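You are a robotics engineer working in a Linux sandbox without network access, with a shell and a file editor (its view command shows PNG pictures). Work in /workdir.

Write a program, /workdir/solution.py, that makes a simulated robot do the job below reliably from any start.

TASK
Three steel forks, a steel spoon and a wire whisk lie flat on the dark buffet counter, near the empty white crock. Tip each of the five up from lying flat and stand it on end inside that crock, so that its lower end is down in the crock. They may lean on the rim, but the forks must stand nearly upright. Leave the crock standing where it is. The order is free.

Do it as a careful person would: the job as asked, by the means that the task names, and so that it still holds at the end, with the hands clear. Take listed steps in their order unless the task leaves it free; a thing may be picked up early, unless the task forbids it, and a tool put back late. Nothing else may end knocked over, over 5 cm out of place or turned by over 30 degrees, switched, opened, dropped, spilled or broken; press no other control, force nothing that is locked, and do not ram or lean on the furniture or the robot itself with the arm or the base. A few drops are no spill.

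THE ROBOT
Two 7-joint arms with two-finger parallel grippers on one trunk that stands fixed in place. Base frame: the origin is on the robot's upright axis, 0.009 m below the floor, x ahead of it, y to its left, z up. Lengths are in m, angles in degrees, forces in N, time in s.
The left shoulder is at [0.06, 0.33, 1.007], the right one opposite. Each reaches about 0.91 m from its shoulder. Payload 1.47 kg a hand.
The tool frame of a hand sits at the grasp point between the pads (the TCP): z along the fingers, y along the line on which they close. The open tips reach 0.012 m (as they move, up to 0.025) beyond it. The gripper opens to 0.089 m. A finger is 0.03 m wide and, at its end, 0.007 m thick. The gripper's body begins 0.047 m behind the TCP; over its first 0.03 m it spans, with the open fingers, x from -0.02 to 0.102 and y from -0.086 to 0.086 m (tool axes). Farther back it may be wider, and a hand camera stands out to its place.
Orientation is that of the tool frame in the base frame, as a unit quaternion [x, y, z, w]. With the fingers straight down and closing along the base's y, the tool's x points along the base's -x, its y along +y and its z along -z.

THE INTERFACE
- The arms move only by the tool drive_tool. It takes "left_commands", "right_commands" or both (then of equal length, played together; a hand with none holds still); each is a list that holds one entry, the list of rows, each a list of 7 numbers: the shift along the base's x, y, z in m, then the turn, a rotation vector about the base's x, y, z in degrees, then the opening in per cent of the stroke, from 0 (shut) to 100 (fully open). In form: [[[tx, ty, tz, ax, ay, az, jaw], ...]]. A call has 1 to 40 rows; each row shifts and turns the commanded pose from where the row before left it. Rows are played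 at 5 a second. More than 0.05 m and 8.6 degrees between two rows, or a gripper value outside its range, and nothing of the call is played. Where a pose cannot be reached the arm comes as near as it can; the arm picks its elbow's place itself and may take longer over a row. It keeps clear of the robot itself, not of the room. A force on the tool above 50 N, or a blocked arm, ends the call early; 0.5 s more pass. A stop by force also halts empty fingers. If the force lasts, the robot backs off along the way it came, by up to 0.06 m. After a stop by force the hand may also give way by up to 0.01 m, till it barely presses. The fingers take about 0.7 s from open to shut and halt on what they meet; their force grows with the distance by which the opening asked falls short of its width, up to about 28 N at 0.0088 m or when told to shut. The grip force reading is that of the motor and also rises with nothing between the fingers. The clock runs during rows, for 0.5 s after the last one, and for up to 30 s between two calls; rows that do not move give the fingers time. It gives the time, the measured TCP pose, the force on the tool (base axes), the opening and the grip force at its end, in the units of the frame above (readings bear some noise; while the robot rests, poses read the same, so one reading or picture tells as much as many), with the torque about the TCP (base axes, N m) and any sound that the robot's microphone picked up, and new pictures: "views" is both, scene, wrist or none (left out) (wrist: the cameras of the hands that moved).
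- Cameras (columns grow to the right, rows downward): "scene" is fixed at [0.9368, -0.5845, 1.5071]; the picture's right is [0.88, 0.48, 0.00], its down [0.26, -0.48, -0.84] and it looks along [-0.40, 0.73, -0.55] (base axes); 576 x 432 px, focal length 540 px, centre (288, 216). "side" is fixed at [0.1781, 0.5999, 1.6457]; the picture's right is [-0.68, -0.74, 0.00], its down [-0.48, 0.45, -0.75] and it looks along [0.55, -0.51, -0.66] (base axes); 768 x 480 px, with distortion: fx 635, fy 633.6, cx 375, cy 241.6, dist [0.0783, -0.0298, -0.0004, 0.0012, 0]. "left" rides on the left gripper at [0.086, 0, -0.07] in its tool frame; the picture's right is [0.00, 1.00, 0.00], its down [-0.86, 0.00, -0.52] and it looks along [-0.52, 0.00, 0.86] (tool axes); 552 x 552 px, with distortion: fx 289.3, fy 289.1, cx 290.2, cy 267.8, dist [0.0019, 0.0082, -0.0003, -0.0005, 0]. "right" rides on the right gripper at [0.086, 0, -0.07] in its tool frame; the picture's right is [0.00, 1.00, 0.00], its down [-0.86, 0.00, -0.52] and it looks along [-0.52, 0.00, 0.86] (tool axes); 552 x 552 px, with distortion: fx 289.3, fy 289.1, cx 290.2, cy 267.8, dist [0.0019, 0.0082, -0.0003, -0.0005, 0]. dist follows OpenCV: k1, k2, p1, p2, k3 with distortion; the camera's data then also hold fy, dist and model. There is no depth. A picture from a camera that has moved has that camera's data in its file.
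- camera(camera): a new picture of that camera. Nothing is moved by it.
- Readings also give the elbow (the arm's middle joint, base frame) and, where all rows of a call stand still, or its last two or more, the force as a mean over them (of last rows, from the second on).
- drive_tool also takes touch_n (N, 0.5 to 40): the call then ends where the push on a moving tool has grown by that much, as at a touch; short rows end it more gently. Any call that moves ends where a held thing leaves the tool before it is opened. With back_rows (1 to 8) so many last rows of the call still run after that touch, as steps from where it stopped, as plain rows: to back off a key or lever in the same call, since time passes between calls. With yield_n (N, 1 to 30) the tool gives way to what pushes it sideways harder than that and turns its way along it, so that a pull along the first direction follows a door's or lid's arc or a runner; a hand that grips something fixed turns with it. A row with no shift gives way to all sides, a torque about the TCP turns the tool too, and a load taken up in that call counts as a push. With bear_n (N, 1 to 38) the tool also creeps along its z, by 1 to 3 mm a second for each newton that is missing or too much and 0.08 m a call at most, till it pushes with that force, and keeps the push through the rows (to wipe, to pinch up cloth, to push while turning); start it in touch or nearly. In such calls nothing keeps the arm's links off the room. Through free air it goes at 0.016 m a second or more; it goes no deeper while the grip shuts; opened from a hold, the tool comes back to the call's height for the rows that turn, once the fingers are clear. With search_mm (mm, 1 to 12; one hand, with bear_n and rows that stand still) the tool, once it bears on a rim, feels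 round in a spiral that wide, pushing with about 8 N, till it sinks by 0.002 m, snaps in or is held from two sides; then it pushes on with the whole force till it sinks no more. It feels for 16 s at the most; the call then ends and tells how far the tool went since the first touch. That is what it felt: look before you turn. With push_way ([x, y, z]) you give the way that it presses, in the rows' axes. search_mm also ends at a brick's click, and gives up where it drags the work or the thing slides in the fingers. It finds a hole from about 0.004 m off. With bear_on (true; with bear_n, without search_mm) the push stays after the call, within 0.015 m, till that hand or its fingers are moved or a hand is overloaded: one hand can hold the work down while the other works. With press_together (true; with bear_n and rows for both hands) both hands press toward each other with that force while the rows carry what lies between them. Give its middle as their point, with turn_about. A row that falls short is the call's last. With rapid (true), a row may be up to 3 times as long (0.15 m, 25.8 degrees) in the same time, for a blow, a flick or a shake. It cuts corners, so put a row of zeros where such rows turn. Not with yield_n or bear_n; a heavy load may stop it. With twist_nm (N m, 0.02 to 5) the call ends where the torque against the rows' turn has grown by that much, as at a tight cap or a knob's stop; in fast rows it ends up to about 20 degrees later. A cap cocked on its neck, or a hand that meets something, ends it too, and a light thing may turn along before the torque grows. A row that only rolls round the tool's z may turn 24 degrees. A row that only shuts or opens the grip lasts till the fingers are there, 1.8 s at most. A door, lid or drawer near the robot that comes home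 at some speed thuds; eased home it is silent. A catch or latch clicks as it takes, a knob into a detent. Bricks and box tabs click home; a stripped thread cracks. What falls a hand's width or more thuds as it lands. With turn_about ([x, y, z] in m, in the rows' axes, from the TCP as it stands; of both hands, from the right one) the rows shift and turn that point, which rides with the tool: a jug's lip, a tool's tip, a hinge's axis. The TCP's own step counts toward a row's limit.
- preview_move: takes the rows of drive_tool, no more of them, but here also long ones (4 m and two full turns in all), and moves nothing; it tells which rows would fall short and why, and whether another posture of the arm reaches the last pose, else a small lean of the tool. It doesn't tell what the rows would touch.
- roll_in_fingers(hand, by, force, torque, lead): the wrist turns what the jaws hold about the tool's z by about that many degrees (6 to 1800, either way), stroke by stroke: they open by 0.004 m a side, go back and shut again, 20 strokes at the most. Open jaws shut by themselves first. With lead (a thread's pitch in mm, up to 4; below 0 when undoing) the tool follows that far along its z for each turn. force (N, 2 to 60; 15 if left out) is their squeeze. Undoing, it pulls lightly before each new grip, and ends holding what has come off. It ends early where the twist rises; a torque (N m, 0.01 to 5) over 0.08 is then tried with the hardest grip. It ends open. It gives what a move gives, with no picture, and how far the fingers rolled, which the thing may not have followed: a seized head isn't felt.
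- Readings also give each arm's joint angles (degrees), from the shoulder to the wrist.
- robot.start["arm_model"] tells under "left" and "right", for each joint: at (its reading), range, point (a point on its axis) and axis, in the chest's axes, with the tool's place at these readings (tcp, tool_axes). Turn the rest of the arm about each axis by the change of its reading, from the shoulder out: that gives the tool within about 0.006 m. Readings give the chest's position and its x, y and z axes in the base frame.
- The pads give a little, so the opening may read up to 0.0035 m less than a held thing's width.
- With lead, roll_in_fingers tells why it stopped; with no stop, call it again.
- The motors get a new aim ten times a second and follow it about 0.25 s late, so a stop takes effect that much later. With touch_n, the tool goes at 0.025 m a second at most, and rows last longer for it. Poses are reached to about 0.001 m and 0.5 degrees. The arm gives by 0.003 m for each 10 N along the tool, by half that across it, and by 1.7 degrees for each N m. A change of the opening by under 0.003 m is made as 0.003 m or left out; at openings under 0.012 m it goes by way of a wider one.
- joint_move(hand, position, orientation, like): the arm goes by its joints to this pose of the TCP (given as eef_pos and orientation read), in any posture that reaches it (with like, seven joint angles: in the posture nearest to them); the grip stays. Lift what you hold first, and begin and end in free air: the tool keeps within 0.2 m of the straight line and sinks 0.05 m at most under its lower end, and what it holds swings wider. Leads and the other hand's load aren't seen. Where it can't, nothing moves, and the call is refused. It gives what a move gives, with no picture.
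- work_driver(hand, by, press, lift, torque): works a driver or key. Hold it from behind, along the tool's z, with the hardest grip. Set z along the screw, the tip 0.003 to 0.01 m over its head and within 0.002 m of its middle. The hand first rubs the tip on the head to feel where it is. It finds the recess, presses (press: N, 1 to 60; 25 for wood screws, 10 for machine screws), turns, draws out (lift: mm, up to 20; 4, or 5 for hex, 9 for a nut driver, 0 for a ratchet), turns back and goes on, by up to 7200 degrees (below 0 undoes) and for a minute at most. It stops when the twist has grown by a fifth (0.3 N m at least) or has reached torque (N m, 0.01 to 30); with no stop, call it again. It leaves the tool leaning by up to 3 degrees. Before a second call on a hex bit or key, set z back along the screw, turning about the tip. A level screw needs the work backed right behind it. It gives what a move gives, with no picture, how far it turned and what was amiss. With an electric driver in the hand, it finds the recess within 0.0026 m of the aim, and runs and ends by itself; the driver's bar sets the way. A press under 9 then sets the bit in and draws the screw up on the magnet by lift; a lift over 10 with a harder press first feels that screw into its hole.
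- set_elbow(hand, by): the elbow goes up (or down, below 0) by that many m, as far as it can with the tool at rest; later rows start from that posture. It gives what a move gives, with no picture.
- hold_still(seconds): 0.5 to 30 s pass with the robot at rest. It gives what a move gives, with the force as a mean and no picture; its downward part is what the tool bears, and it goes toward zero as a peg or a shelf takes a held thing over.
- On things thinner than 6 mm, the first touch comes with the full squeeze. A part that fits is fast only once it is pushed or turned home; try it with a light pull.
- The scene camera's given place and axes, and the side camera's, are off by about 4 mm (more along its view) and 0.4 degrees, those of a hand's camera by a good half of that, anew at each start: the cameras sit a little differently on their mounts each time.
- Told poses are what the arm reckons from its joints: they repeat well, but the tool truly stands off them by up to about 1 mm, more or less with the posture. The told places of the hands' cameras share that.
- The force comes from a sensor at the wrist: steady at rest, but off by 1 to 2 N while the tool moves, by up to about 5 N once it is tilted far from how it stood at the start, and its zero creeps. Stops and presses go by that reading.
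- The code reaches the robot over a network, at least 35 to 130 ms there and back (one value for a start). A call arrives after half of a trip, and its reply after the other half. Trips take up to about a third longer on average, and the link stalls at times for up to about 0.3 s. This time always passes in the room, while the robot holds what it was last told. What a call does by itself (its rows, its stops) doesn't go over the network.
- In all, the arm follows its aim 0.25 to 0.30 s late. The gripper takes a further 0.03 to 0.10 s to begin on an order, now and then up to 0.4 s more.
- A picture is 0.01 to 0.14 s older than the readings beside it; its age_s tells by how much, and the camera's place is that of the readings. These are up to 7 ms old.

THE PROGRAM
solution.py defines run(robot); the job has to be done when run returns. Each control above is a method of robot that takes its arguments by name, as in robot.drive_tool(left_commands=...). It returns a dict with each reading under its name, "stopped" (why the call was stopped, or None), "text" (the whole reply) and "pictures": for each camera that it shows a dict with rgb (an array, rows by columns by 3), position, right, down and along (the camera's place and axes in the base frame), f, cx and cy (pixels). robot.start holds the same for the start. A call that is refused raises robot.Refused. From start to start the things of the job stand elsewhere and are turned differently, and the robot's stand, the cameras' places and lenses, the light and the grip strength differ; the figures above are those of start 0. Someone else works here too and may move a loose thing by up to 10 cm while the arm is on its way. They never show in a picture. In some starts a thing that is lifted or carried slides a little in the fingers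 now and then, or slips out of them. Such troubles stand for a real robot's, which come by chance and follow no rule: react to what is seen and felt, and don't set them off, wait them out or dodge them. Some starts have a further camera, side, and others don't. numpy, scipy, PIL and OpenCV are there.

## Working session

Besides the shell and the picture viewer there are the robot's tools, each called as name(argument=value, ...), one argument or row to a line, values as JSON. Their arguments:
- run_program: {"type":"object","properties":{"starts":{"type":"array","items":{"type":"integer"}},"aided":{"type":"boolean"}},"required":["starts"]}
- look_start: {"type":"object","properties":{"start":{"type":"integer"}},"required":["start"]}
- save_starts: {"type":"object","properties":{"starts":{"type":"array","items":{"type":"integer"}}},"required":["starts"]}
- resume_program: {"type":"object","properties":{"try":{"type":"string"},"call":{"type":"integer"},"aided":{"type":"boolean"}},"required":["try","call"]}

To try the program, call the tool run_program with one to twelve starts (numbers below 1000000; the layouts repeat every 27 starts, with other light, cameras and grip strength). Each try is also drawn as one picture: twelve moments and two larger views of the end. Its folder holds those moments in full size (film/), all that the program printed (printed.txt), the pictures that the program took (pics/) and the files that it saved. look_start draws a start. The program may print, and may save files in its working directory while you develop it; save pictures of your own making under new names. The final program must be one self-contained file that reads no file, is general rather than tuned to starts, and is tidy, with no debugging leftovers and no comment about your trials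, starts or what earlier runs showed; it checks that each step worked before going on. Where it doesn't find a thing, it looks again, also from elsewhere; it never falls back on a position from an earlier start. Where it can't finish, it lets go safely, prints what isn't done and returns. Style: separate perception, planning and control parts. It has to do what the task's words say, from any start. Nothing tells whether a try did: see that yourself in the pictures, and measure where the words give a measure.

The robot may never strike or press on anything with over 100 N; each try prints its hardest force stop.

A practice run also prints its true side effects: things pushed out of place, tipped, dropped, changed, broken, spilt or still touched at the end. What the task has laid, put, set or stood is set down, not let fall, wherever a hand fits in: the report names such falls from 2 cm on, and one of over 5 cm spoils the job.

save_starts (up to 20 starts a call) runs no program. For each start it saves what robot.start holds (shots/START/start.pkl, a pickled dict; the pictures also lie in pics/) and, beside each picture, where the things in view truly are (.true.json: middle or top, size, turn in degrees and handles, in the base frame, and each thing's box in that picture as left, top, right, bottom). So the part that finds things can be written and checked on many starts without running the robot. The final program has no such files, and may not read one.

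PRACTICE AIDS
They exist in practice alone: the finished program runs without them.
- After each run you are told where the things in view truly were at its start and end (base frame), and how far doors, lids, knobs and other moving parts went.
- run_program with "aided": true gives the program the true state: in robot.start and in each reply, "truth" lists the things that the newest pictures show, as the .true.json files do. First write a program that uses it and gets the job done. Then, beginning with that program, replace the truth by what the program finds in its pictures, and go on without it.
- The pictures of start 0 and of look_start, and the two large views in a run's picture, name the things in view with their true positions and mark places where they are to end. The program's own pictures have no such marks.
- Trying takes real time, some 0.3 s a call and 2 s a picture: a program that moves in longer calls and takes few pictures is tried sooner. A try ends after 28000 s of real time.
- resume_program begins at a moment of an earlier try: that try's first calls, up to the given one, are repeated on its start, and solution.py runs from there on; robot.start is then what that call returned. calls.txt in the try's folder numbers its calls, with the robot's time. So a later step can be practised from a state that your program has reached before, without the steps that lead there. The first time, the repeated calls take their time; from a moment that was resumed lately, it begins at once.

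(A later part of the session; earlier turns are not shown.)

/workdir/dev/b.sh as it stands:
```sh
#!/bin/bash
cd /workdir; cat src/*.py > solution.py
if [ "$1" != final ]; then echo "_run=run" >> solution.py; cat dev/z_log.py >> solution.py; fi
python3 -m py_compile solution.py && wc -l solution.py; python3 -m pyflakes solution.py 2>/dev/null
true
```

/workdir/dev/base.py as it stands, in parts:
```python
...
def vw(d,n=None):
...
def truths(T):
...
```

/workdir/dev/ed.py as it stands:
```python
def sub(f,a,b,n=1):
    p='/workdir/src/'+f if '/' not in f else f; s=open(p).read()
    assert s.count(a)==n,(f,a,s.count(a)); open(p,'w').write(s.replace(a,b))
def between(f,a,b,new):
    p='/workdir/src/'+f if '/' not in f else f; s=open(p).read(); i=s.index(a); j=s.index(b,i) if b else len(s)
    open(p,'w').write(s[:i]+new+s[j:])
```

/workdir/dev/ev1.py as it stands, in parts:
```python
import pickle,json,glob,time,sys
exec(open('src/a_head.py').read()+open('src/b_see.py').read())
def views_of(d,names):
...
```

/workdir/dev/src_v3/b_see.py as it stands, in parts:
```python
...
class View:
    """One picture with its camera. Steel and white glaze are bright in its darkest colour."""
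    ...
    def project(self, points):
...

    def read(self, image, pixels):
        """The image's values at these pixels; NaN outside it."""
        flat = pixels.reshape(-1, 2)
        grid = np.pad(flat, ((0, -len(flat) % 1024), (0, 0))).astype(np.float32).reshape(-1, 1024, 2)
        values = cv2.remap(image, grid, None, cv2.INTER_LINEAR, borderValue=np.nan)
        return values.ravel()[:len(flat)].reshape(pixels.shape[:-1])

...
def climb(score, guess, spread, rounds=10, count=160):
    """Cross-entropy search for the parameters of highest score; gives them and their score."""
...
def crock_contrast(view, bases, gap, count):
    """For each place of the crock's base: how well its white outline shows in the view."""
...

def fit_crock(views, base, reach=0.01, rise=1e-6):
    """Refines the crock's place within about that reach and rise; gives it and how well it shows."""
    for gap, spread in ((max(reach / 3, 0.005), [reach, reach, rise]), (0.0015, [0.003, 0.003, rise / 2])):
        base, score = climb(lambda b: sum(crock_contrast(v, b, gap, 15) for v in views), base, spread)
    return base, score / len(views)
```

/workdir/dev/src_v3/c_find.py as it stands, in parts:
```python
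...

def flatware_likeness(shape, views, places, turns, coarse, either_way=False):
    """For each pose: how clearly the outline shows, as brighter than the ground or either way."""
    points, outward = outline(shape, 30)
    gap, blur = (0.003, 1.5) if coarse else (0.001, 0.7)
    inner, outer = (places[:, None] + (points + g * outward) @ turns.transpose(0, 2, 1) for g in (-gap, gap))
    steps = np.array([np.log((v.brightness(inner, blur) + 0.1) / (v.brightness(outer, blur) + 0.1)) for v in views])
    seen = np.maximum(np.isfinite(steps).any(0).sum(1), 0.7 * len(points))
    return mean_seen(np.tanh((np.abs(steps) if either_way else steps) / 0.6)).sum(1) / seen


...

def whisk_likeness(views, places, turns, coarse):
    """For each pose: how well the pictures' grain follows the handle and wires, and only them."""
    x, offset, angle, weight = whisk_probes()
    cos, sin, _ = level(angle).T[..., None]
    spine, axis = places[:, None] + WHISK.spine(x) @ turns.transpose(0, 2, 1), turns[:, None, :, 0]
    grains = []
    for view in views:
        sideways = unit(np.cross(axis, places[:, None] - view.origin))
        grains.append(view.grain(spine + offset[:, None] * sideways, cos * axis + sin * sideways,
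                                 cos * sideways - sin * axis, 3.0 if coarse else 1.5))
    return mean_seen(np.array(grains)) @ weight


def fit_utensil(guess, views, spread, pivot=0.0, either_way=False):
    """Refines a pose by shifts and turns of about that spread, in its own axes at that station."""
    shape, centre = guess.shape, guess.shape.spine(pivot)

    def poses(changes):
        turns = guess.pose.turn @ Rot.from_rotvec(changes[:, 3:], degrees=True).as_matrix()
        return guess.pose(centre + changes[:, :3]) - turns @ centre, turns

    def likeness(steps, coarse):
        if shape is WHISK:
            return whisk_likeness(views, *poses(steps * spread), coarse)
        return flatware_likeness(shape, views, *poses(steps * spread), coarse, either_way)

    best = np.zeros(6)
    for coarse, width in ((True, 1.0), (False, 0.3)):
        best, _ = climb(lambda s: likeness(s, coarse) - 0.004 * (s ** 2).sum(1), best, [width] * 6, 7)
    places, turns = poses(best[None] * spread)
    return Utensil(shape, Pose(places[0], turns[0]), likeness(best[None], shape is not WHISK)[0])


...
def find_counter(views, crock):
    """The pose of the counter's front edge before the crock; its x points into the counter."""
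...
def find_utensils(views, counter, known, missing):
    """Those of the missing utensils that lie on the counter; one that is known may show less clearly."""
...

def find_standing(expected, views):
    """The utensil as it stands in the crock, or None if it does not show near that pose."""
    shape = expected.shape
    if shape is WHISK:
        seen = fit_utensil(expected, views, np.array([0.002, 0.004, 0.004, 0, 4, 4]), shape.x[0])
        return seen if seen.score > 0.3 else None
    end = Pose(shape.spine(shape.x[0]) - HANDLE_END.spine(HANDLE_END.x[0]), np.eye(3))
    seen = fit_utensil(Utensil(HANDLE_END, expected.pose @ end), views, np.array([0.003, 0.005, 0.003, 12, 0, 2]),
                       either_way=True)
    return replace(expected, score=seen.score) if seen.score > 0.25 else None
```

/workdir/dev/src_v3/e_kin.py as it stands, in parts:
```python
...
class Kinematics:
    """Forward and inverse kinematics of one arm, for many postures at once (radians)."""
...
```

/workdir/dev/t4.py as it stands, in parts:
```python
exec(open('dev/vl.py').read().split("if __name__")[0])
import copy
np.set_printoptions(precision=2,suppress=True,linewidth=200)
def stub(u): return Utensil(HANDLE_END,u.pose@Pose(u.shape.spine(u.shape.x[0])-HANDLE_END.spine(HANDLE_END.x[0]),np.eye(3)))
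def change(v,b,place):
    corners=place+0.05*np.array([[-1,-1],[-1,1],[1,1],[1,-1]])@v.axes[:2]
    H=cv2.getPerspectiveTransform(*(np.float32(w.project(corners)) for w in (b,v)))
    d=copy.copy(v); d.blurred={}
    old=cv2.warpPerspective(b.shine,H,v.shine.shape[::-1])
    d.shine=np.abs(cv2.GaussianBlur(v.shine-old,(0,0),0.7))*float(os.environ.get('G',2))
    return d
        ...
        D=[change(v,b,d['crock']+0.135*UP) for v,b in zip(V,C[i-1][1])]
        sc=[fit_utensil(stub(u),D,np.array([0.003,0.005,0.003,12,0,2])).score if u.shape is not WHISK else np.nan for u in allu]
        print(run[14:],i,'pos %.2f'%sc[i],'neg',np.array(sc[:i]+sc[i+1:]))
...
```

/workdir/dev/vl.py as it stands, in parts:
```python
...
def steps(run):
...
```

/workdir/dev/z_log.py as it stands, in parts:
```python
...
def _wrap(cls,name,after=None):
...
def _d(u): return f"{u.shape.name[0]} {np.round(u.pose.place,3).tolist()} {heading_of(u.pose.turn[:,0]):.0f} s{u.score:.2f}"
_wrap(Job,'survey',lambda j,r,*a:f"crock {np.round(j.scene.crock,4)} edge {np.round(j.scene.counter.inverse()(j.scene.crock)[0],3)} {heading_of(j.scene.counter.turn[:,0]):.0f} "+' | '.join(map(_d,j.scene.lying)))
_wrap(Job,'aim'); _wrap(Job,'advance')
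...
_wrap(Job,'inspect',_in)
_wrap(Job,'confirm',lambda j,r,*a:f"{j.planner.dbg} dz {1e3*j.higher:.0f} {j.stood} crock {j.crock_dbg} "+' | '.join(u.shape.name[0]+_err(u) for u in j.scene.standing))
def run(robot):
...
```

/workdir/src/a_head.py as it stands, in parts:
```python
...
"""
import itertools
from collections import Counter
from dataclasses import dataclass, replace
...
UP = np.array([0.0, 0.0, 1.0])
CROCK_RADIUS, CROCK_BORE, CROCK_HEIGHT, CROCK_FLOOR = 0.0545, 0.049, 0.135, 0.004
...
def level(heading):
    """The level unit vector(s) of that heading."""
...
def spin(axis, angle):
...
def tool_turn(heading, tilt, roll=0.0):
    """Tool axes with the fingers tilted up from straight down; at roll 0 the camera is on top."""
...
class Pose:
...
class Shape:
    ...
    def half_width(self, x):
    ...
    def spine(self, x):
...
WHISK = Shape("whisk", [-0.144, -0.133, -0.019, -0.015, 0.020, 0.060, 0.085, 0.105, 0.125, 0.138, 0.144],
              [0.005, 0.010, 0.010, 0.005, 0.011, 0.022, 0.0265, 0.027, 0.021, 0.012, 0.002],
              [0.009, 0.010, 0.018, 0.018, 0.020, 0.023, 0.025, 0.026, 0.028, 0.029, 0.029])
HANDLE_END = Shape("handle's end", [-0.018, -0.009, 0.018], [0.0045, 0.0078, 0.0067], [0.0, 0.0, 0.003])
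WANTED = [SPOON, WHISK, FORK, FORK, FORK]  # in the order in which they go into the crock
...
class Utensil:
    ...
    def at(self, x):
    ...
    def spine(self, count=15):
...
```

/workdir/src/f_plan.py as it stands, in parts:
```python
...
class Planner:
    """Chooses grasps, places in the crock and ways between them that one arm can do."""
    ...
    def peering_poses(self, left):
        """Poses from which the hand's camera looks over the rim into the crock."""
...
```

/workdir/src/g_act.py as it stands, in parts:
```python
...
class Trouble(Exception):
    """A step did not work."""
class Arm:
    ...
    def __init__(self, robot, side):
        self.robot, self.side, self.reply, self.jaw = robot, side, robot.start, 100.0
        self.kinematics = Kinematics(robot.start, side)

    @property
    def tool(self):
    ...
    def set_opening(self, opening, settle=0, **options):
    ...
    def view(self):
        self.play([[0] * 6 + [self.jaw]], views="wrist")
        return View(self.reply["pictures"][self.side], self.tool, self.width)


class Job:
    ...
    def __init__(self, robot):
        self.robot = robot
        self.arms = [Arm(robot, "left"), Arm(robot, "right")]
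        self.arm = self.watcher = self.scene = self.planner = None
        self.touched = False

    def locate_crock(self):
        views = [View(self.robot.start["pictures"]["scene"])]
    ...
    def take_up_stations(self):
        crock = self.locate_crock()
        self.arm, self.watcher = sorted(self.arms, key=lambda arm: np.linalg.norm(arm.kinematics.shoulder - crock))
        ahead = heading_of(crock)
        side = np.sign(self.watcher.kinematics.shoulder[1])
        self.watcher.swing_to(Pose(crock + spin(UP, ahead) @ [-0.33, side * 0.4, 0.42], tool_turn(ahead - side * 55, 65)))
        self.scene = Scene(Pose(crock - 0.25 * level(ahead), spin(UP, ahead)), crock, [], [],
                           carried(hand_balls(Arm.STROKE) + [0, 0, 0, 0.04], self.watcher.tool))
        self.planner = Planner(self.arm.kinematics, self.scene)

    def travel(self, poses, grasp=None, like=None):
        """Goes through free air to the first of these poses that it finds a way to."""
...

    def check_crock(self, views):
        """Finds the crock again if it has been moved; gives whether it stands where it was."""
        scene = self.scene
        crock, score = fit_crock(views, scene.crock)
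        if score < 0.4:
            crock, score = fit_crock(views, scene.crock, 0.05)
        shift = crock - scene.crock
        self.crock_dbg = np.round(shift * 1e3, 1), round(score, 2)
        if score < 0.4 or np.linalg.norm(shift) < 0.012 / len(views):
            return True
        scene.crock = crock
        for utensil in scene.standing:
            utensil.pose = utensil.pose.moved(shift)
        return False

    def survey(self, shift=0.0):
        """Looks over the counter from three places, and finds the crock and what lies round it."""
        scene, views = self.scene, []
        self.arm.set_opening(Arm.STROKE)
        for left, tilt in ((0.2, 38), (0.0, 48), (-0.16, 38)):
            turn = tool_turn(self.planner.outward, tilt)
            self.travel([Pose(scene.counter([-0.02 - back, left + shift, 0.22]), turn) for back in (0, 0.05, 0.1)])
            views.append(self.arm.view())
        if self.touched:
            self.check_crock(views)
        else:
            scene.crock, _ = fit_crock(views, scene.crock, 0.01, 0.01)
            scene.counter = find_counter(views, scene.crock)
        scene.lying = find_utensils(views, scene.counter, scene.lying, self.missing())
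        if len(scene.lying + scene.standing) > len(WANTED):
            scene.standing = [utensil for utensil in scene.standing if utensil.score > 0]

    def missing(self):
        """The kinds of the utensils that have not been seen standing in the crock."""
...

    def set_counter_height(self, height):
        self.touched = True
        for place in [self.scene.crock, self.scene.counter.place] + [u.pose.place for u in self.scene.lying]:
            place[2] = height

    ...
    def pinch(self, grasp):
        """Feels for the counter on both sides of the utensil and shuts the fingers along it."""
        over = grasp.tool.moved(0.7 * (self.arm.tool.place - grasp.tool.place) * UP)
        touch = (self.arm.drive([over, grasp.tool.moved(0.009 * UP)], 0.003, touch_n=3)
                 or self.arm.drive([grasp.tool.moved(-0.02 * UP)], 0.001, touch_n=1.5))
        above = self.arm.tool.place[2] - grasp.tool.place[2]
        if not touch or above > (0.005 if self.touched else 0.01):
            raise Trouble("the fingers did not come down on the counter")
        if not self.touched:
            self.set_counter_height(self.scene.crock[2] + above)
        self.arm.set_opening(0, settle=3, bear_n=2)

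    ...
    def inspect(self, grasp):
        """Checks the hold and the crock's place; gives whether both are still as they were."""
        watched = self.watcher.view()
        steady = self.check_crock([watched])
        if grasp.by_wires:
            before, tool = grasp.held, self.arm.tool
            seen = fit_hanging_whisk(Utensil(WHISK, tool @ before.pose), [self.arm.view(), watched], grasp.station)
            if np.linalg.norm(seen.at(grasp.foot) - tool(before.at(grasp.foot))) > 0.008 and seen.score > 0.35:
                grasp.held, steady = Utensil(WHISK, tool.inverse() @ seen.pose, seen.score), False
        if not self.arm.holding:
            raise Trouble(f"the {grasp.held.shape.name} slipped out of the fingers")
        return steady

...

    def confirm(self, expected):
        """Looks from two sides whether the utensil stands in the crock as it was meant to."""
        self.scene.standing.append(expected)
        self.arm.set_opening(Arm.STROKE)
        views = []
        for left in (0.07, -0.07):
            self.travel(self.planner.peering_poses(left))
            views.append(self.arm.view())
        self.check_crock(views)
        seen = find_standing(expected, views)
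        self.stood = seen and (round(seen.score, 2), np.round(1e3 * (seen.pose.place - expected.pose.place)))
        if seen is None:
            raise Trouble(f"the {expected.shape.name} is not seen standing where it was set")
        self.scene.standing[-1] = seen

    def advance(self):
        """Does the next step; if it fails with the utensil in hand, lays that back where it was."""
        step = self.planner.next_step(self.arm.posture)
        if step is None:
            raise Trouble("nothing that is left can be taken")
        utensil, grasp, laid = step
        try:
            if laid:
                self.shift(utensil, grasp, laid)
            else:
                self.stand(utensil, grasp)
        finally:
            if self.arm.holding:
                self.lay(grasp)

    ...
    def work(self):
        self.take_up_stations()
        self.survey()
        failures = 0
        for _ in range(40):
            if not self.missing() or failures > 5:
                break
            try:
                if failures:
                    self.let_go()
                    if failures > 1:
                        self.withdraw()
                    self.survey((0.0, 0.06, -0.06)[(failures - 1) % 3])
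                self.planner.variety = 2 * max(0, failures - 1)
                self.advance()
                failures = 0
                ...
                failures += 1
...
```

View /workdir/dev/m.png

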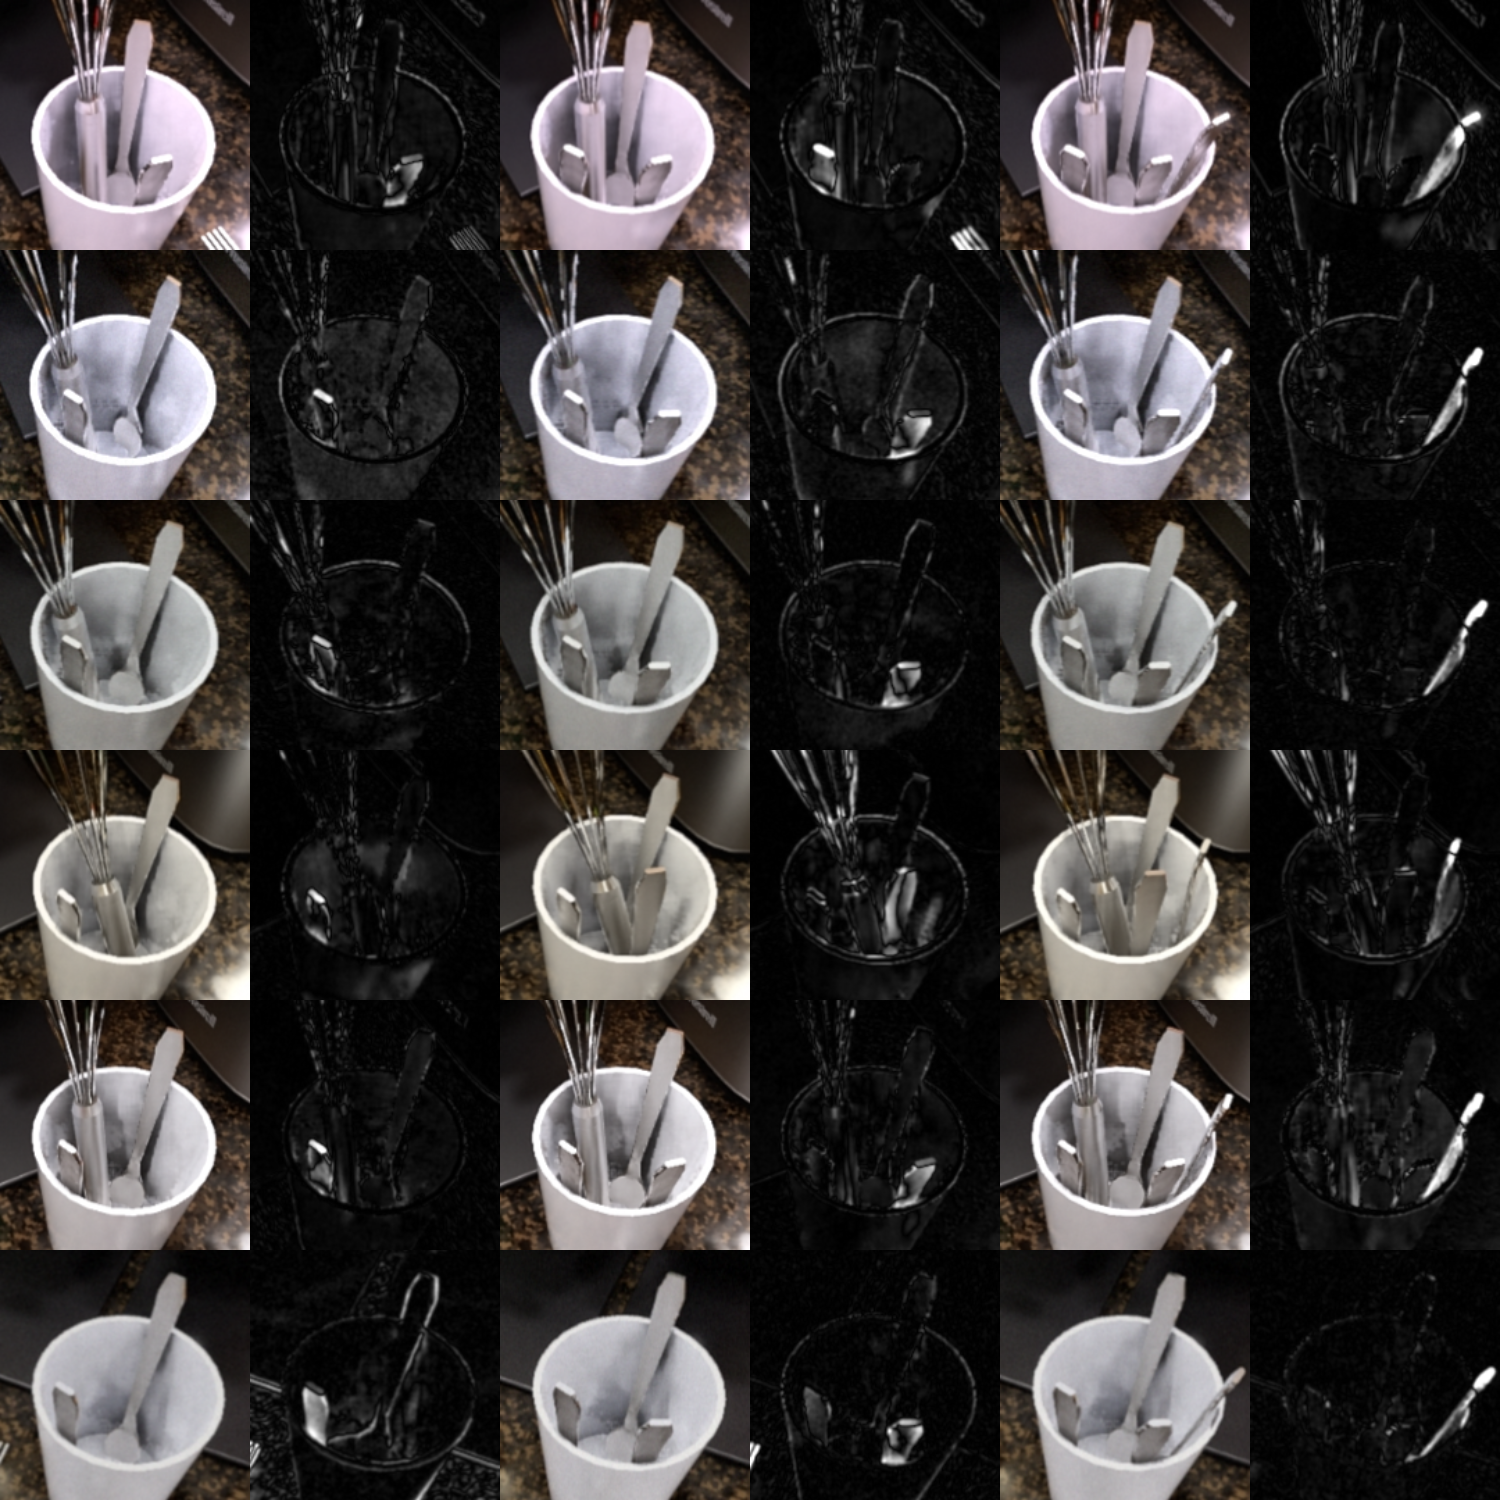

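```bash
cd /workdir && python3 - <<'E'
s=open('dev/t4.py').read()
s=s.replace("d.shine=np.abs(cv2.GaussianBlur(v.shine-old,(0,0),0.7))*float(os.environ.get('G',2))","d.shine=np.abs(v.shine-v.shine.clip(cv2.erode(old,None),cv2.dilate(old,None)))*float(os.environ.get('G',2))")
s=s.replace("[0.003,0.005,0.003,12,0,2]","[0.003,0.006,0.006,15,3,3]")
open('dev/t4.py','w').write(s)
E
G=1 python3 dev/t4.py 020 > /tmp/a;  G=3 python3 dev/t4.py 020 > /tmp/b; paste /tmp/a /tmp/b
cat > dev/t5.py <<'E'
exec(open('dev/vl.py').read().split("if __name__")[0])
def leaning(crock):
    b,l=(a.ravel() for a in np.meshgrid(np.arange(0,360,6.),np.arange(6,36,3.)))
    turns=spin(UP,b)@spin([0,1,0],l-90)
    feet=crock+CROCK_FLOOR*UP+(CROCK_BORE-0.007-CROCK_HEIGHT*np.tan(np.radians(l)))[:,None]*level(b)
    turns=turns@spin([0,1,0],4)
    return feet-turns@WHISK.spine(WHISK.x[0]),turns,b,l
for run in sorted(glob.glob('runs/%s*'%sys.argv[1])):
    out=[]
    for name,n,d,pics in steps(run[5:]):
        if name!='confirm': continue
        V=[vw(p) for p in pics[-2:]]; P,T,b,l=leaning(d['crock'])
        s=whisk_likeness(V,P,T,True)
        seen=max((fit_utensil(Utensil(WHISK,Pose(P[i],T[i])),V,np.array([0.002,0.006,0.006,0,4,4]),0.05) for i in np.argsort(-s)[:3]),key=lambda u:u.score)
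        t=[t for t in d['truth'] if t['name']=='whisk' and t['tilt']>30]
        out.append(f"{seen.score:.2f} "+(f"{np.round(1e3*(seen.pose([0,0,.027])-t[0]['centre'])).astype(int)}" if t else 'NEG'))
    print(run[14:],*out,sep=' | ')
E
python3 dev/t5.py 020
```

```text
0 1 pos nan neg [0.19 0.26 0.35 0.39]	0 1 pos nan neg [0.36 0.4  0.39 0.5 ]
0 2 pos 0.66 neg [0.09  nan 0.13 0.13]	0 2 pos 0.79 neg [0.27  nan 0.27 0.2 ]
0 3 pos 0.64 neg [0.07  nan 0.24 0.07]	0 3 pos 0.79 neg [0.3   nan 0.41 0.23]
0 4 pos 0.85 neg [0.14  nan 0.46 0.26]	0 4 pos 0.91 neg [0.32  nan 0.54 0.49]
16 1 pos nan neg [0.23 0.39 0.43 0.25]	16 1 pos nan neg [0.45 0.43 0.5  0.42]
16 2 pos 0.41 neg [0.27  nan 0.33 0.03]	16 2 pos 0.79 neg [0.46  nan 0.51 0.11]
16 3 pos 0.76 neg [0.12  nan 0.1  0.14]	16 3 pos 0.88 neg [0.27  nan 0.27 0.35]
16 4 pos 0.62 neg [0.21  nan 0.18 0.41]	16 4 pos 0.76 neg [0.4   nan 0.4  0.54]
2 1 pos nan neg [0.19 0.34 0.45 0.31]	2 1 pos nan neg [0.38 0.39 0.55 0.46]
2 2 pos 0.58 neg [0.05  nan 0.16 0.06]	2 2 pos 0.74 neg [0.14  nan 0.35 0.14]
2 3 pos 0.63 neg [0.04  nan 0.18 0.05]	2 3 pos 0.77 neg [0.1   nan 0.3  0.09]
2 4 pos 0.60 neg [0.06  nan 0.19 0.31]	2 4 pos 0.75 neg [0.15  nan 0.39 0.32]
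5 1 pos nan neg [0.45 0.17 0.53 0.28]	5 1 pos nan neg [0.73 0.26 0.68 0.38]
5 2 pos 0.63 neg [0.09  nan 0.28 0.21]	5 2 pos 0.77 neg [0.24  nan 0.42 0.38]
5 3 pos 0.50 neg [0.08  nan 0.11 0.05]	5 3 pos 0.74 neg [0.19  nan 0.25 0.2 ]
5 4 pos 0.55 neg [0.11  nan 0.08 0.46]	5 4 pos 0.68 neg [0.25  nan 0.24 0.58]
6 1 pos nan neg [0.49 0.33 0.35 0.49]	6 1 pos nan neg [0.75 0.51 0.37 0.61]
6 2 pos 0.72 neg [0.29  nan 0.43 0.05]	6 2 pos 0.87 neg [0.57  nan 0.46 0.12]
6 3 pos 0.65 neg [0.19  nan 0.14 0.15]	6 3 pos 0.81 neg [0.38  nan 0.3  0.24]
6 4 pos 0.63 neg [0.22  nan 0.16 0.44]	6 4 pos 0.75 neg [0.38  nan 0.3  0.51]
8 1 pos 0.72 neg [0.12 0.14 0.1   nan]	8 1 pos 0.79 neg [0.22 0.35 0.31  nan]
8 2 pos 0.68 neg [0.08 0.33 0.03  nan]	8 2 pos 0.78 neg [0.18 0.49 0.25  nan]
8 3 pos 0.63 neg [0.04 0.08 0.38  nan]	8 3 pos 0.75 neg [0.15 0.24 0.46  nan]
8 4 pos nan neg [0.43 0.37 0.61 0.35]	8 4 pos nan neg [0.67 0.56 0.75 0.46]
0 | 0.23 NEG | 0.58 [ 0  2 -6] | 0.58 [-1  2 -6] | 0.60 [ 1  2 -9] | 0.57 [ 0  1 -8]
16 | 0.25 NEG | 0.61 [ -2 -12  -4] | 0.59 [ -1 -12  -2] | 0.57 [ -1 -12   0] | 0.58 [  1 -11  -2]
2 | 0.27 NEG | 0.63 [-1 -8  1] | 0.61 [ 1 -7  0] | 0.61 [-2 -7  1] | 0.62 [-1 -8  0]
5 | 0.22 NEG | 0.64 [-2 -3 -1] | 0.61 [-4  0  5] | 0.56 [-4 -2  4] | 0.57 [-3 -1  4]
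6 | 0.26 NEG | 0.68 [ 0 -5 -5] | 0.71 [-4 -5 -1] | 0.69 [ 0 -5 -5] | 0.70 [-1 -5 -3]
8 | 0.24 NEG | 0.27 [-134 -318  109] | 0.29 [-135 -318  109] | 0.27 [-131 -320  101] | 0.52 [-7 -2 -6]
```

```bash
cd /workdir && cat > dev/t6.py <<'E'
exec(open('dev/vl.py').read().split("if __name__")[0])
np.set_printoptions(precision=1,suppress=True,linewidth=200)
for run in sorted(glob.glob('runs/019*')+glob.glob('runs/020*')):
    S=list(steps(run[5:]))
    try:
        s=[x for x in S if x[0]=='survey'][0]; c=[x for x in S if x[0]=='confirm'][0]
    except IndexError: continue
    C,_=truths(s[2]['truth']); A=[vw(p) for p in s[3][-3:]]; B=[vw(p) for p in c[3][-2:]]
    W=[vw(p) for x in S if x[0]=='inspect' for p in x[3] if p['side']!=s[3][-1]['side']]
    print(run[5:],*[1e3*(fit_crock(V,s[2]['crock'],0.01,0.01)[0]-C) for V in (A,B,A+B)],'W',*[f"{1e3*(p-C)[:2]}{sc:.2f}" for p,sc in (fit_crock([w],s[2]['crock']) for w in W)])
E
python3 dev/t6.py
```

```text
019_start0 [-0.   0.8 -1.6] [-0.   1.3  0.5] [ 0.   1.1 -0.8] W [8.3 6.1]0.58 [8.3 6.1]0.55 [7.6 6. ]0.58
019_start10 [-1.2  2.   2. ] [-1.7  1.   3.1] [-1.7  1.4  2.7] W [-0.9  3.9]0.62 [-0.6  4.1]0.60 [-0.6  4.2]0.61 [-0.7  4.2]0.56 [-0.8  4.5]0.63
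019_start16 [ 1.7 -1.5  3.6] [ 0.5 -0.7  4. ] [ 0.7 -1.1  3.7] W [-5.9 -9.4]0.60 [-5.9 -9.4]0.55 [-6.  -9.6]0.60 [-5.8 -9.1]0.56 [-5.9 -9.1]0.56 [-6.  -9.4]0.56 [-5.9 -9.2]0.54 [-5.9 -9.3]0.52 [-6.  -9.2]0.51 [-5.8 -8.9]0.50
019_start2 [1.  0.  1.5] [0.4 0.6 4.7] [0.4 0.3 3.6] W [-0.1  5. ]0.62 [-0.   5.2]0.56 [-0.   5.2]0.56 [-0.2  5.1]0.61 [-0.2  5. ]0.55 [-0.1  5.2]0.54 [0.  5.3]0.52 [-0.1  5.2]0.53 [0.1 5.6]0.51 [-0.2  5.2]0.50
019_start5 [ 2.6 -0.4 -0.9] [2.8 0.2 1. ] [ 2.7 -0.2  0.2] W [2.5 6.3]0.61 [2.4 6.3]0.58 [ 6.  -7.8]0.43 [ 4.5 -5.3]0.60
019_start6 [ 2.  -2.9 -0.4] [ 1.7 -2.2  1.7] [ 1.7 -2.5  0.6] W [2.2 2.3]0.65 [2.2 2.1]0.57 [2.6 2.5]0.63
019_start7 [ 1.9  1.3 -1.7] [1.1 2.3 0.7] [ 1.4  2.  -0.9] W [-0.5  2.1]0.59 [-0.4  2. ]0.54 [-0.4  2.1]0.55 [-0.3  2.2]0.55 [-0.4  2.2]0.59 [-0.4  2.1]0.55 [-0.4  2.1]0.55 [-0.4  2.2]0.54 [-0.4  2.1]0.55 [-0.4  2.1]0.52 [-0.5  2.3]0.48
019_start8 [-2.4  1.8  8.9] [-3.2  1.8 11. ] [-3.1  1.9  9.8] W [1.5 7.2]0.67 [1.4 7.2]0.60 [1.4 7.2]0.60 [1.1 7.7]0.45 [1.5 7.1]0.62 [1.4 7.3]0.61 [1.5 7.4]0.61 [1.5 7.5]0.59 [1.4 7.3]0.62
020_start0 [-0.4  0.9 -0.8] [-0.2  1.4 -0.5] [-0.2  1.2 -0.9] W [6.8 4.2]0.56 [6.9 4.6]0.54 [6.9 4.3]0.52 [6.9 4.3]0.48 [6.7 4.4]0.47
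020_start16 [ 1.6 -1.6  3.2] [ 0.8 -1.   2.7] [ 1.2 -1.3  2.7] W [-5.9 -8.7]0.53 [-5.9 -8.9]0.54 [-6.  -8.6]0.53 [-5.9 -8.9]0.52 [-5.7 -8.4]0.52 [-5.8 -8.5]0.54 [-5.8 -8.8]0.51 [-5.9 -8.2]0.51 [-5.9 -8.8]0.48
020_start2 [1.  0.  2.7] [0.1 0.8 4.4] [0.6 0.4 3.2] W [-0.8  3.3]0.57 [-1.   2.9]0.55 [-0.7  3.2]0.54 [-0.7  3.1]0.52 [-1.1  3.4]0.49
020_start5 [ 2.5 -0.3 -0.1] [1.8 0.6 1.6] [2.2 0.1 0.9] W [2.2 5.4]0.55 [1.8 4.8]0.56 [2.  5.2]0.53 [2.  5.2]0.50 [1.9 5.4]0.47
020_start6 [ 2.1 -2.9 -0.6] [ 1.7 -2.6  0.7] [ 1.9 -2.7  0.2] W [2.6 2.2]0.62 [2.6 2. ]0.60 [2.7 2.1]0.58 [2.7 2.1]0.56 [2.9 2.3]0.51
020_start8 [-2.7  2.   8.9] [-2.8  2.1  8.1] [-2.8  2.1  8.5] W [1.2 7.2]0.60 [1.2 7.4]0.59 [1.2 7.2]0.61 [0.9 7.6]0.57 [1.  6.1]0.32 [0.9 6. ]0.38 [0.9 7.1]0.36
```

```bash
cd /workdir && cat > /tmp/e.py <<'E'
exec(open('/workdir/dev/ed.py').read())
sub('a_head.py','import itertools\n','import copy\nimport itertools\n')
sub('b_see.py','''    def read(self, image, pixels):''','''    def change_since(self, earlier, place):
        """This view with only what is new round that place shining."""
        corners = place + 0.05 * np.array([[-1, -1], [-1, 1], [1, 1], [1, -1]]) @ self.axes[:2]
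        warp = cv2.getPerspectiveTransform(np.float32(earlier.project(corners)), np.float32(self.project(corners)))
        before = cv2.warpPerspective(earlier.shine, warp, self.shine.shape[::-1])
        change = copy.copy(self)
        change.shine = 3 * np.abs(self.shine - self.shine.clip(cv2.erode(before, None), cv2.dilate(before, None)))
        change.blurred = {}
        return change

    def read(self, image, pixels):''')
between('b_see.py','def fit_crock(',None,'''def fit_crock(views, base, rise=1e-6):
    """Refines the crock's place, its height within about that rise; gives it and how well it shows."""
    for gap, spread in ((0.005, [0.01, 0.01, rise]), (0.0015, [0.003, 0.003, rise / 2])):
        base, score = climb(lambda b: sum(crock_contrast(v, b, gap, 15) for v in views), base, spread)
    return base, score / len(views)


def crock_shift(view, base):
    """How far the crock has been moved from where this camera saw it before."""
    near = base + np.mgrid[-0.12:0.12:0.006, -0.12:0.12:0.006, 0:1].reshape(3, -1).T
    place, score = fit_crock([view], near[crock_contrast(view, near, 0.005, 5).argmax()])
    clearer = score > max(0.33, crock_contrast(view, base[None], 0.0015, 15)[0] + 0.1)
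    return place - base if clearer and np.linalg.norm(place - base) > 0.003 else np.zeros(3)
''')
sub('c_find.py','''coarse, either_way=False):
    """For each pose: how clearly the outline shows, as brighter than the ground or either way."""''','''coarse):
    """For each pose: how clearly the outline shows as brighter than the ground."""''')
sub('c_find.py','np.tanh((np.abs(steps) if either_way else steps) / 0.6)','np.tanh(steps / 0.6)')
sub('c_find.py','pivot=0.0, either_way=False)','pivot=0.0)')
sub('c_find.py','coarse, either_way)','coarse)')
between('c_find.py','def find_standing(',None,'''def find_standing_whisk(views, crock):
    """The whisk as it leans anywhere on the crock's rim, or None."""
    bearing, lean = np.mgrid[0:360:6.0, 6:36:3.0].reshape(2, -1)
    turns = spin(UP, bearing) @ spin([0, 1, 0], lean - 86)
    reach = CROCK_BORE - WHISK.half_width(0) - CROCK_HEIGHT * np.tan(np.radians(lean))
    places = crock + CROCK_FLOOR * UP + reach[:, None] * level(bearing) - turns @ WHISK.spine(WHISK.x[0])
    seen = max((fit_utensil(Utensil(WHISK, Pose(places[i], turns[i])), views, np.array([0.002, 0.006, 0.006, 0, 4, 4]))
                for i in np.argsort(-whisk_likeness(views, places, turns, True))[:3]), key=lambda whisk: whisk.score)
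    return seen if seen.score > 0.38 else None


def find_standing_flatware(expected, views, earlier):
    """The fork or spoon, if a new handle's end shows over the rim where that pose puts it; else None."""
    end = expected.shape.spine(expected.shape.x[0]) - HANDLE_END.spine(HANDLE_END.x[0])
    guess = Utensil(HANDLE_END, expected.pose @ Pose(end, np.eye(3)))
    changes = [view.change_since(before, guess.pose.place) for view, before in zip(views, earlier)]
    score = fit_utensil(guess, changes, np.array([0.003, 0.006, 0.006, 15, 3, 3])).score
    return replace(expected, score=score) if score > 0.55 else None

''')
sub('g_act.py','''        self.kinematics = Kinematics(robot.start, side)
''','''        self.kinematics = Kinematics(robot.start, side)
        self.camera_rise = 0.0  # makes heights that are seen agree with those that are felt
''')
sub('g_act.py','''        return View(self.reply["pictures"][self.side], self.tool, self.width)
''','''        view = View(self.reply["pictures"][self.side], self.tool, self.width)
        view.origin[2] += self.camera_rise
        return view
''')
sub('g_act.py','''        self.touched = False

''','''        self.sighting = None  # where the watching hand's camera sees the crock
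        self.inside = []  # the latest views into the crock
        self.touched = False  # the counter's height has been felt

''')
sub('g_act.py','''        self.planner = Planner(self.arm.kinematics, self.scene)
''','''        self.planner = Planner(self.arm.kinematics, self.scene)
        self.sighting, _ = fit_crock([self.watcher.view()], crock, 0.01)
''')
between('g_act.py','    def check_crock(','    def survey','''    def check_crock(self, watched):
        """Follows the crock if the watching hand sees it moved; gives whether it stands where it was."""
        shift = crock_shift(watched, self.sighting)
        for place in [self.sighting, self.scene.crock, *(u.pose.place for u in self.scene.standing),
                      *(view.origin for view in self.inside)]:
            place += shift
        self.crock_dbg = np.round(shift * 1e3, 1)
        return not shift.any()

''')
sub('g_act.py','''            self.check_crock(views)
        else:
            scene.crock, _ = fit_crock(views, scene.crock, 0.01, 0.01)
''','''            self.check_crock(self.watcher.view())
        else:
            scene.crock, _ = fit_crock(views, scene.crock, 0.01)
''')
between('g_act.py','    def set_counter_height','    def aim','''    def correct_heights(self, rise):
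        """Moves all that has been seen up or down to where the counter was felt."""
        self.touched, self.arm.camera_rise = True, rise
        for place in [self.scene.crock, self.scene.counter.place, *(u.pose.place for u in self.scene.lying),
                      *(view.origin for view in self.inside)]:
            place[2] += rise

''')
sub('g_act.py','self.set_counter_height(self.scene.crock[2] + above)','self.correct_heights(above)')
sub('g_act.py','self.check_crock([watched])','self.check_crock(watched)')
between('g_act.py','    def confirm(','    def advance','''    def look_inside(self):
        self.arm.set_opening(Arm.STROKE)
        views = []
        for left in (0.07, -0.07):
            self.travel(self.planner.peering_poses(left))
            views.append(self.arm.view())
        self.inside = views

    def confirm(self, expected):
        """Looks from two sides whether the utensil stands in the crock as it was meant to."""
        self.scene.standing.append(expected)
        earlier = self.inside
        self.look_inside()
        if expected.shape is WHISK:
            seen = find_standing_whisk(self.inside, self.scene.crock)
        else:
            seen = find_standing_flatware(expected, self.inside, earlier)
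        self.stood = seen and (round(seen.score, 2), np.round(1e3 * (seen.at(0.0) - expected.at(0.0))))
        if seen is None:
            raise Trouble(f"the {expected.shape.name} is not seen standing where it was set")
        self.scene.standing[-1] = seen

''')
sub('g_act.py','''        self.survey()
        failures = 0''','''        self.survey()
        self.look_inside()
        failures = 0''')
E
python3 /tmp/e.py; sed -n '/def survey/,/def missing/p' src/g_act.py
```

```text
    def survey(self, shift=0.0):
        """Looks over the counter from three places, and finds the crock and what lies round it."""
        scene, views = self.scene, []
        self.arm.set_opening(Arm.STROKE)
        for left, tilt in ((0.2, 38), (0.0, 48), (-0.16, 38)):
            turn = tool_turn(self.planner.outward, tilt)
            self.travel([Pose(scene.counter([-0.02 - back, left + shift, 0.22]), turn) for back in (0, 0.05, 0.1)])
            views.append(self.arm.view())
        if self.touched:
            self.check_crock(self.watcher.view())
        else:
            scene.crock, _ = fit_crock(views, scene.crock, 0.01)
            scene.counter = find_counter(views, scene.crock)
        scene.lying = find_utensils(views, scene.counter, scene.lying, self.missing())
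        if len(scene.lying + scene.standing) > len(WANTED):
            scene.standing = [utensil for utensil in scene.standing if utensil.score > 0]

    def missing(self):
```

```bash
cd /workdir && cat > /tmp/e.py <<'E'
exec(open('/workdir/dev/ed.py').read())
between('g_act.py','    def survey(','    def missing','''    def look_over(self, shift=0.0):
        """Views of the counter from three places, shifted that far to the left."""
        self.arm.set_opening(Arm.STROKE)
        views = []
        for left, tilt in ((0.2, 38), (0.0, 48), (-0.16, 38)):
            turn = tool_turn(self.planner.outward, tilt)
            self.travel([Pose(self.scene.counter([-back, left + shift, 0.22]), turn) for back in (0.02, 0.07, 0.12)])
            views.append(self.arm.view())
        self.check_crock(self.watcher.view())
        return views

    def map_scene(self):
        """Finds the crock closely, the counter's edge and the utensils, and looks into the empty crock."""
        scene, views = self.scene, self.look_over()
        scene.crock, _ = fit_crock(views, scene.crock, 0.01)
        scene.counter = find_counter(views, scene.crock)
        scene.lying = find_utensils(views, scene.counter, [], WANTED)
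        self.look_inside()

    def survey(self, shift):
        """Finds anew what lies on the counter; that may be a utensil that did not stay in the crock."""
        scene = self.scene
        scene.lying = find_utensils(self.look_over(shift), scene.counter, scene.lying, self.missing())
        if len(scene.lying + scene.standing) > len(WANTED):
            scene.standing = [utensil for utensil in scene.standing if utensil.score > 0]

''')
sub('g_act.py','''        self.survey()
        self.look_inside()
''','''        self.map_scene()
''')
z='/workdir/dev/z_log.py'
s=open(z).read()
s=s.replace("_wrap(Job,'survey',lambda","for _n in('survey','map_scene'): _wrap(Job,_n,lambda").replace(" {j.stood} crock {j.crock_dbg} "," {j.stood} ")
open(z,'w').write(s)
E
python3 /tmp/e.py; dev/b.sh; cat > dev/g.sh <<'E'
#!/bin/bash
# g.sh RUN  -> summary lines
for d in /workdir/runs/$1*; do echo "== $(basename $d)"; grep -v '^      [0-9]' $d/printed.txt | grep -v '^$' | grep -v '^# pick' | grep -v '^# inspect True crock \[0. 0. 0\]' | cut -c1-${2:-220}; done
E
```

```text
1337 solution.py
```

run_program(
  starts=[6,8,5,0],
  aided=true,
)

```text
start 6: the program ran to its end; ended at 545 s after 298 calls; force stops 0; side effects: none; picture: runs/022_start6/film.png
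truly, at the start (base frame, m): fork middle [0.645, 0.095, 0.852], turned -4.0 degrees; fork middle [0.649, 0.165, 0.852], turned -4.0 degrees; fork middle [0.669, 0.237, 0.852], turned -8.0 degrees; spoon middle [0.636, 0.006, 0.852], turned -4.0 degrees; cutlery crock middle [0.811, 0.13, 0.913], turned 76.0 degrees; whisk middle [0.742, 0.358, 0.872], turned 151.0 degrees; serving tongs middle [0.581, -0.276, 0.888], turned -90.0 degrees
truly, at the end (base frame, m): fork middle [0.786, 0.096, 0.935], turned 35.0 degrees; fork middle [0.796, 0.169, 0.934], turned -68.0 degrees; fork middle [0.769, 0.133, 0.935], turned -22.0 degrees; spoon middle [0.831, 0.095, 0.933], turned 121.0 degrees; cutlery crock middle [0.811, 0.129, 0.913], turned 76.0 degrees; whisk middle [0.843, 0.148, 0.995], turned 28.0 degrees; serving tongs middle [0.581, -0.276, 0.888], turned -90.0 degrees; bread loaf middle [0.674, -0.376, 0.909], turned -91.0 degrees; bread loaf middle [0.686, -0.2, 0.909], turned -91.0 degrees; bread board middle [0.63, -0.285, 0.859], turned -90.0 degrees
truly, parts that move: cereal-side toaster cancel button slides from 0 (shut) to 2 (open) mm: -0 at the start, -0 to -0 on the way, -0 at the end; granola dispenser knob turns from 0 (shut) to 360 (open) degrees: -0 at the start, -0 to -0 on the way, -0 at the end; cereal cabinet drawer slides from 0 (shut) to 400 (open) mm: 35.8 at the start, 35.8 to 35.8 on the way, 35.8 at the end; cereal-side toaster browning dial turns from 0 (shut) to 250 (open) degrees: 100 at the start, 100 to 100 on the way, 100 at the end; cereal-side toaster lever slides from 0 (shut) to 76 (open) mm: -0 at the start, -0 to -0 on the way, -0 at the end; oat rings dispenser knob turns from 0 (shut) to 360 (open) degrees: -0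 at the start, -0 to -0 on the way, -0 at the end; corn flakes dispenser knob turns from 0 (shut) to 360 (open) degrees: -0 at the start, -0 to -0 on the way, -0 at the end; milk jug lid turns from 0 (shut) to 85 (open) degrees: -0 at the start, -0 to -0 on the way, -0 at the end

start 8: the program ran to its end; ended at 421 s after 212 calls; force stops 0; side effects: none; picture: runs/022_start8/film.png
truly, at the start (base frame, m): fork middle [0.532, -0.383, 0.859], turned 125.0 degrees; crock top [0.701, -0.444, 0.858], turned -47.0 degrees; fork middle [0.577, -0.313, 0.859], turned -47.0 degrees; fork middle [0.718, -0.312, 0.859], turned -44.0 degrees; spoon middle [0.517, -0.505, 0.859], turned -44.0 degrees; cutlery crock middle [0.701, -0.444, 0.92], turned -47.0 degrees; whisk middle [0.79, -0.217, 0.879], turned -73.0 degrees; bread loaf middle [0.355, -0.605, 0.916], turned -134.0 degrees; serving tongs middle [0.227, -0.589, 0.895], turned -133.0 degrees
truly, at the end (base frame, m): fork middle [0.669, -0.472, 0.942], turned 38.0 degrees; fork middle [0.666, -0.434, 0.943], turned -8.0 degrees; fork middle [0.662, -0.427, 0.943], turned -30.0 degrees; spoon middle [0.724, -0.475, 0.94], turned 142.0 degrees; cutlery crock middle [0.701, -0.444, 0.92], turned -47.0 degrees; whisk middle [0.71, -0.397, 0.999], turned 74.0 degrees; apple middle [1.001, 0.134, 1.073], turned -72.0 degrees
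truly, parts that move: chafing dish lid turns from 0 (shut) to 68 (open) degrees: -0 at the start, -0 to -0 on the way, -0 at the end; chafing dish heat dial turns from 0 (shut) to 120 (open) degrees: 0 at the start, 0 to 0 on the way, 0 at the end; milk jug lid turns from 0 (shut) to 85 (open) degrees: -0 at the start, -0 to -0 on the way, -0 at the end; granola dispenser knob turns from 0 (shut) to 360 (open) degrees: -0 at the start, -0 to -0 on the way, -0 at the end; cereal-side toaster cancel button slides from 0 (shut) to 2 (open) mm: -0 at the start, -0 to -0 on the way, -0 at the end; cereal-side toaster browning dial turns from 0 (shut) to 250 (open) degrees: 100 at the start, 100 to 100 on the way, 100 at the end; cereal-side toaster lever slides from 0 (shut) to 76 (open) mm: -0 at the start, -0 to -0 on the way, -0 at the end; oat rings dispenser knob turns from 0 (shut) to 360 (open) degrees: -0 at the start, -0 to -0 on the way, -0 at the end

start 5: the program ran to its end; ended at 773 s after 442 calls; force stops 0; side effects: none; picture: runs/022_start5/film.png
truly, at the start (base frame, m): fork middle [0.622, 0.028, 0.861], turned -6.0 degrees; fork middle [0.629, 0.098, 0.861], turned -6.0 degrees; fork middle [0.728, 0.182, 0.861], turned 39.0 degrees; spoon middle [0.609, -0.086, 0.862], turned -42.0 degrees; cutlery crock middle [0.778, 0.034, 0.922], turned -5.0 degrees; whisk middle [0.727, 0.319, 0.881], turned 167.0 degrees; serving tongs middle [0.543, -0.34, 0.898], turned -92.0 degrees; bread loaf middle [0.651, -0.268, 0.919], turned -93.0 degrees
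truly, at the end (base frame, m): fork middle [0.601, 0.052, 0.86], turned -8.0 degrees; fork middle [0.745, 0.009, 0.944], turned 26.0 degrees; fork middle [0.773, 0.075, 0.944], turned -77.0 degrees; spoon middle [0.795, 0.0, 0.942], turned 113.0 degrees; cutlery crock middle [0.778, 0.034, 0.922], turned -5.0 degrees; whisk middle [0.812, 0.05, 1.005], turned 19.0 degrees; serving tongs middle [0.543, -0.34, 0.898], turned -92.0 degrees; bread loaf middle [0.633, -0.443, 0.919], turned -93.0 degrees; bread loaf middle [0.651, -0.268, 0.919], turned -93.0 degrees; bread board middle [0.592, -0.351, 0.869], turned -92.0 degrees; butter portion middle [0.848, -0.578, 1.202], turned -97.0 degrees
truly, parts that move: cereal-side toaster cancel button slides from 0 (shut) to 2 (open) mm: -0 at the start, -0 to -0 on the way, -0 at the end; granola dispenser knob turns from 0 (shut) to 360 (open) degrees: -0 at the start, -0 to -0 on the way, -0 at the end; cereal-side toaster browning dial turns from 0 (shut) to 250 (open) degrees: 100 at the start, 100 to 100 on the way, 100 at the end; cereal-side toaster lever slides from 0 (shut) to 76 (open) mm: -0 at the start, -0 to -0 on the way, -0 at the end; oat rings dispenser knob turns from 0 (shut) to 360 (open) degrees: -0 at the start, -0 to -0 on the way, -0 at the end; cereal cabinet drawer slides from 0 (shut) to 400 (open) mm: 0 at the start, 0 to 0 on the way, 0 at the end; corn flakes dispenser knob turns from 0 (shut) to 360 (open) degrees: -0 at the start, -0 to -0 on the way, -0 at the end; milk jug lid turns from 0 (shut) to 85 (open) degrees: -0 at the start, -0 to -0 on the way, -0 at the end

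start 0: the program ran to its end; ended at 655 s after 332 calls; force stops 0; side effects: none; picture: runs/022_start0/film.png
truly, at the start (base frame, m): fork middle [0.743, -0.01, 0.866], turned -2.0 degrees; fork middle [0.702, 0.076, 0.866], turned -3.0 degrees; fork middle [0.706, 0.146, 0.866], turned -3.0 degrees; spoon middle [0.725, -0.112, 0.866], turned 20.0 degrees; cutlery crock middle [0.882, 0.067, 0.927], turned -3.0 degrees; whisk middle [0.762, 0.301, 0.886], turned -149.0 degrees
truly, at the end (base frame, m): fork middle [0.864, 0.104, 0.95], turned -50.0 degrees; fork middle [0.842, 0.078, 0.95], turned -25.0 degrees; fork middle [0.851, 0.041, 0.948], turned -3.0 degrees; spoon middle [0.903, 0.037, 0.947], turned 126.0 degrees; cutlery crock middle [0.882, 0.067, 0.927], turned -3.0 degrees; whisk middle [0.926, 0.092, 1.007], turned 32.0 degrees; serving tongs middle [0.639, -0.365, 0.902], turned -89.0 degrees; bread loaf middle [0.743, -0.288, 0.923], turned -90.0 degrees; bread loaf middle [0.733, -0.464, 0.923], turned -90.0 degrees; bread board middle [0.688, -0.374, 0.873], turned -89.0 degrees
truly, parts that move: milk jug lid turns from 0 (shut) to 85 (open) degrees: -0 at the start, -0 to -0 on the way, -0 at the end; oat rings dispenser knob turns from 0 (shut) to 360 (open) degrees: -0 at the start, -0 to -0 on the way, 0 at the end; granola dispenser knob turns from 0 (shut) to 360 (open) degrees: -0 at the start, -0 to -0 on the way, -0 at the end; cereal cabinet drawer slides from 0 (shut) to 400 (open) mm: 0 at the start, 0 to 0 on the way, 0 at the end; cereal-side toaster cancel button slides from 0 (shut) to 2 (open) mm: -0 at the start, -0 to -0 on the way, -0 at the end; cereal-side toaster browning dial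 turns from 0 (shut) to 250 (open) degrees: 100 at the start, 100 to 100 on the way, 100 at the end; cereal-side toaster lever slides from 0 (shut) to 76 (open) mm: -0 at the start, -0 to -0 on the way, -0 at the end; corn flakes dispenser knob turns from 0 (shut) to 360 (open) degrees: -0 at the start, -0 to -0 on the way, -0 at the end
```

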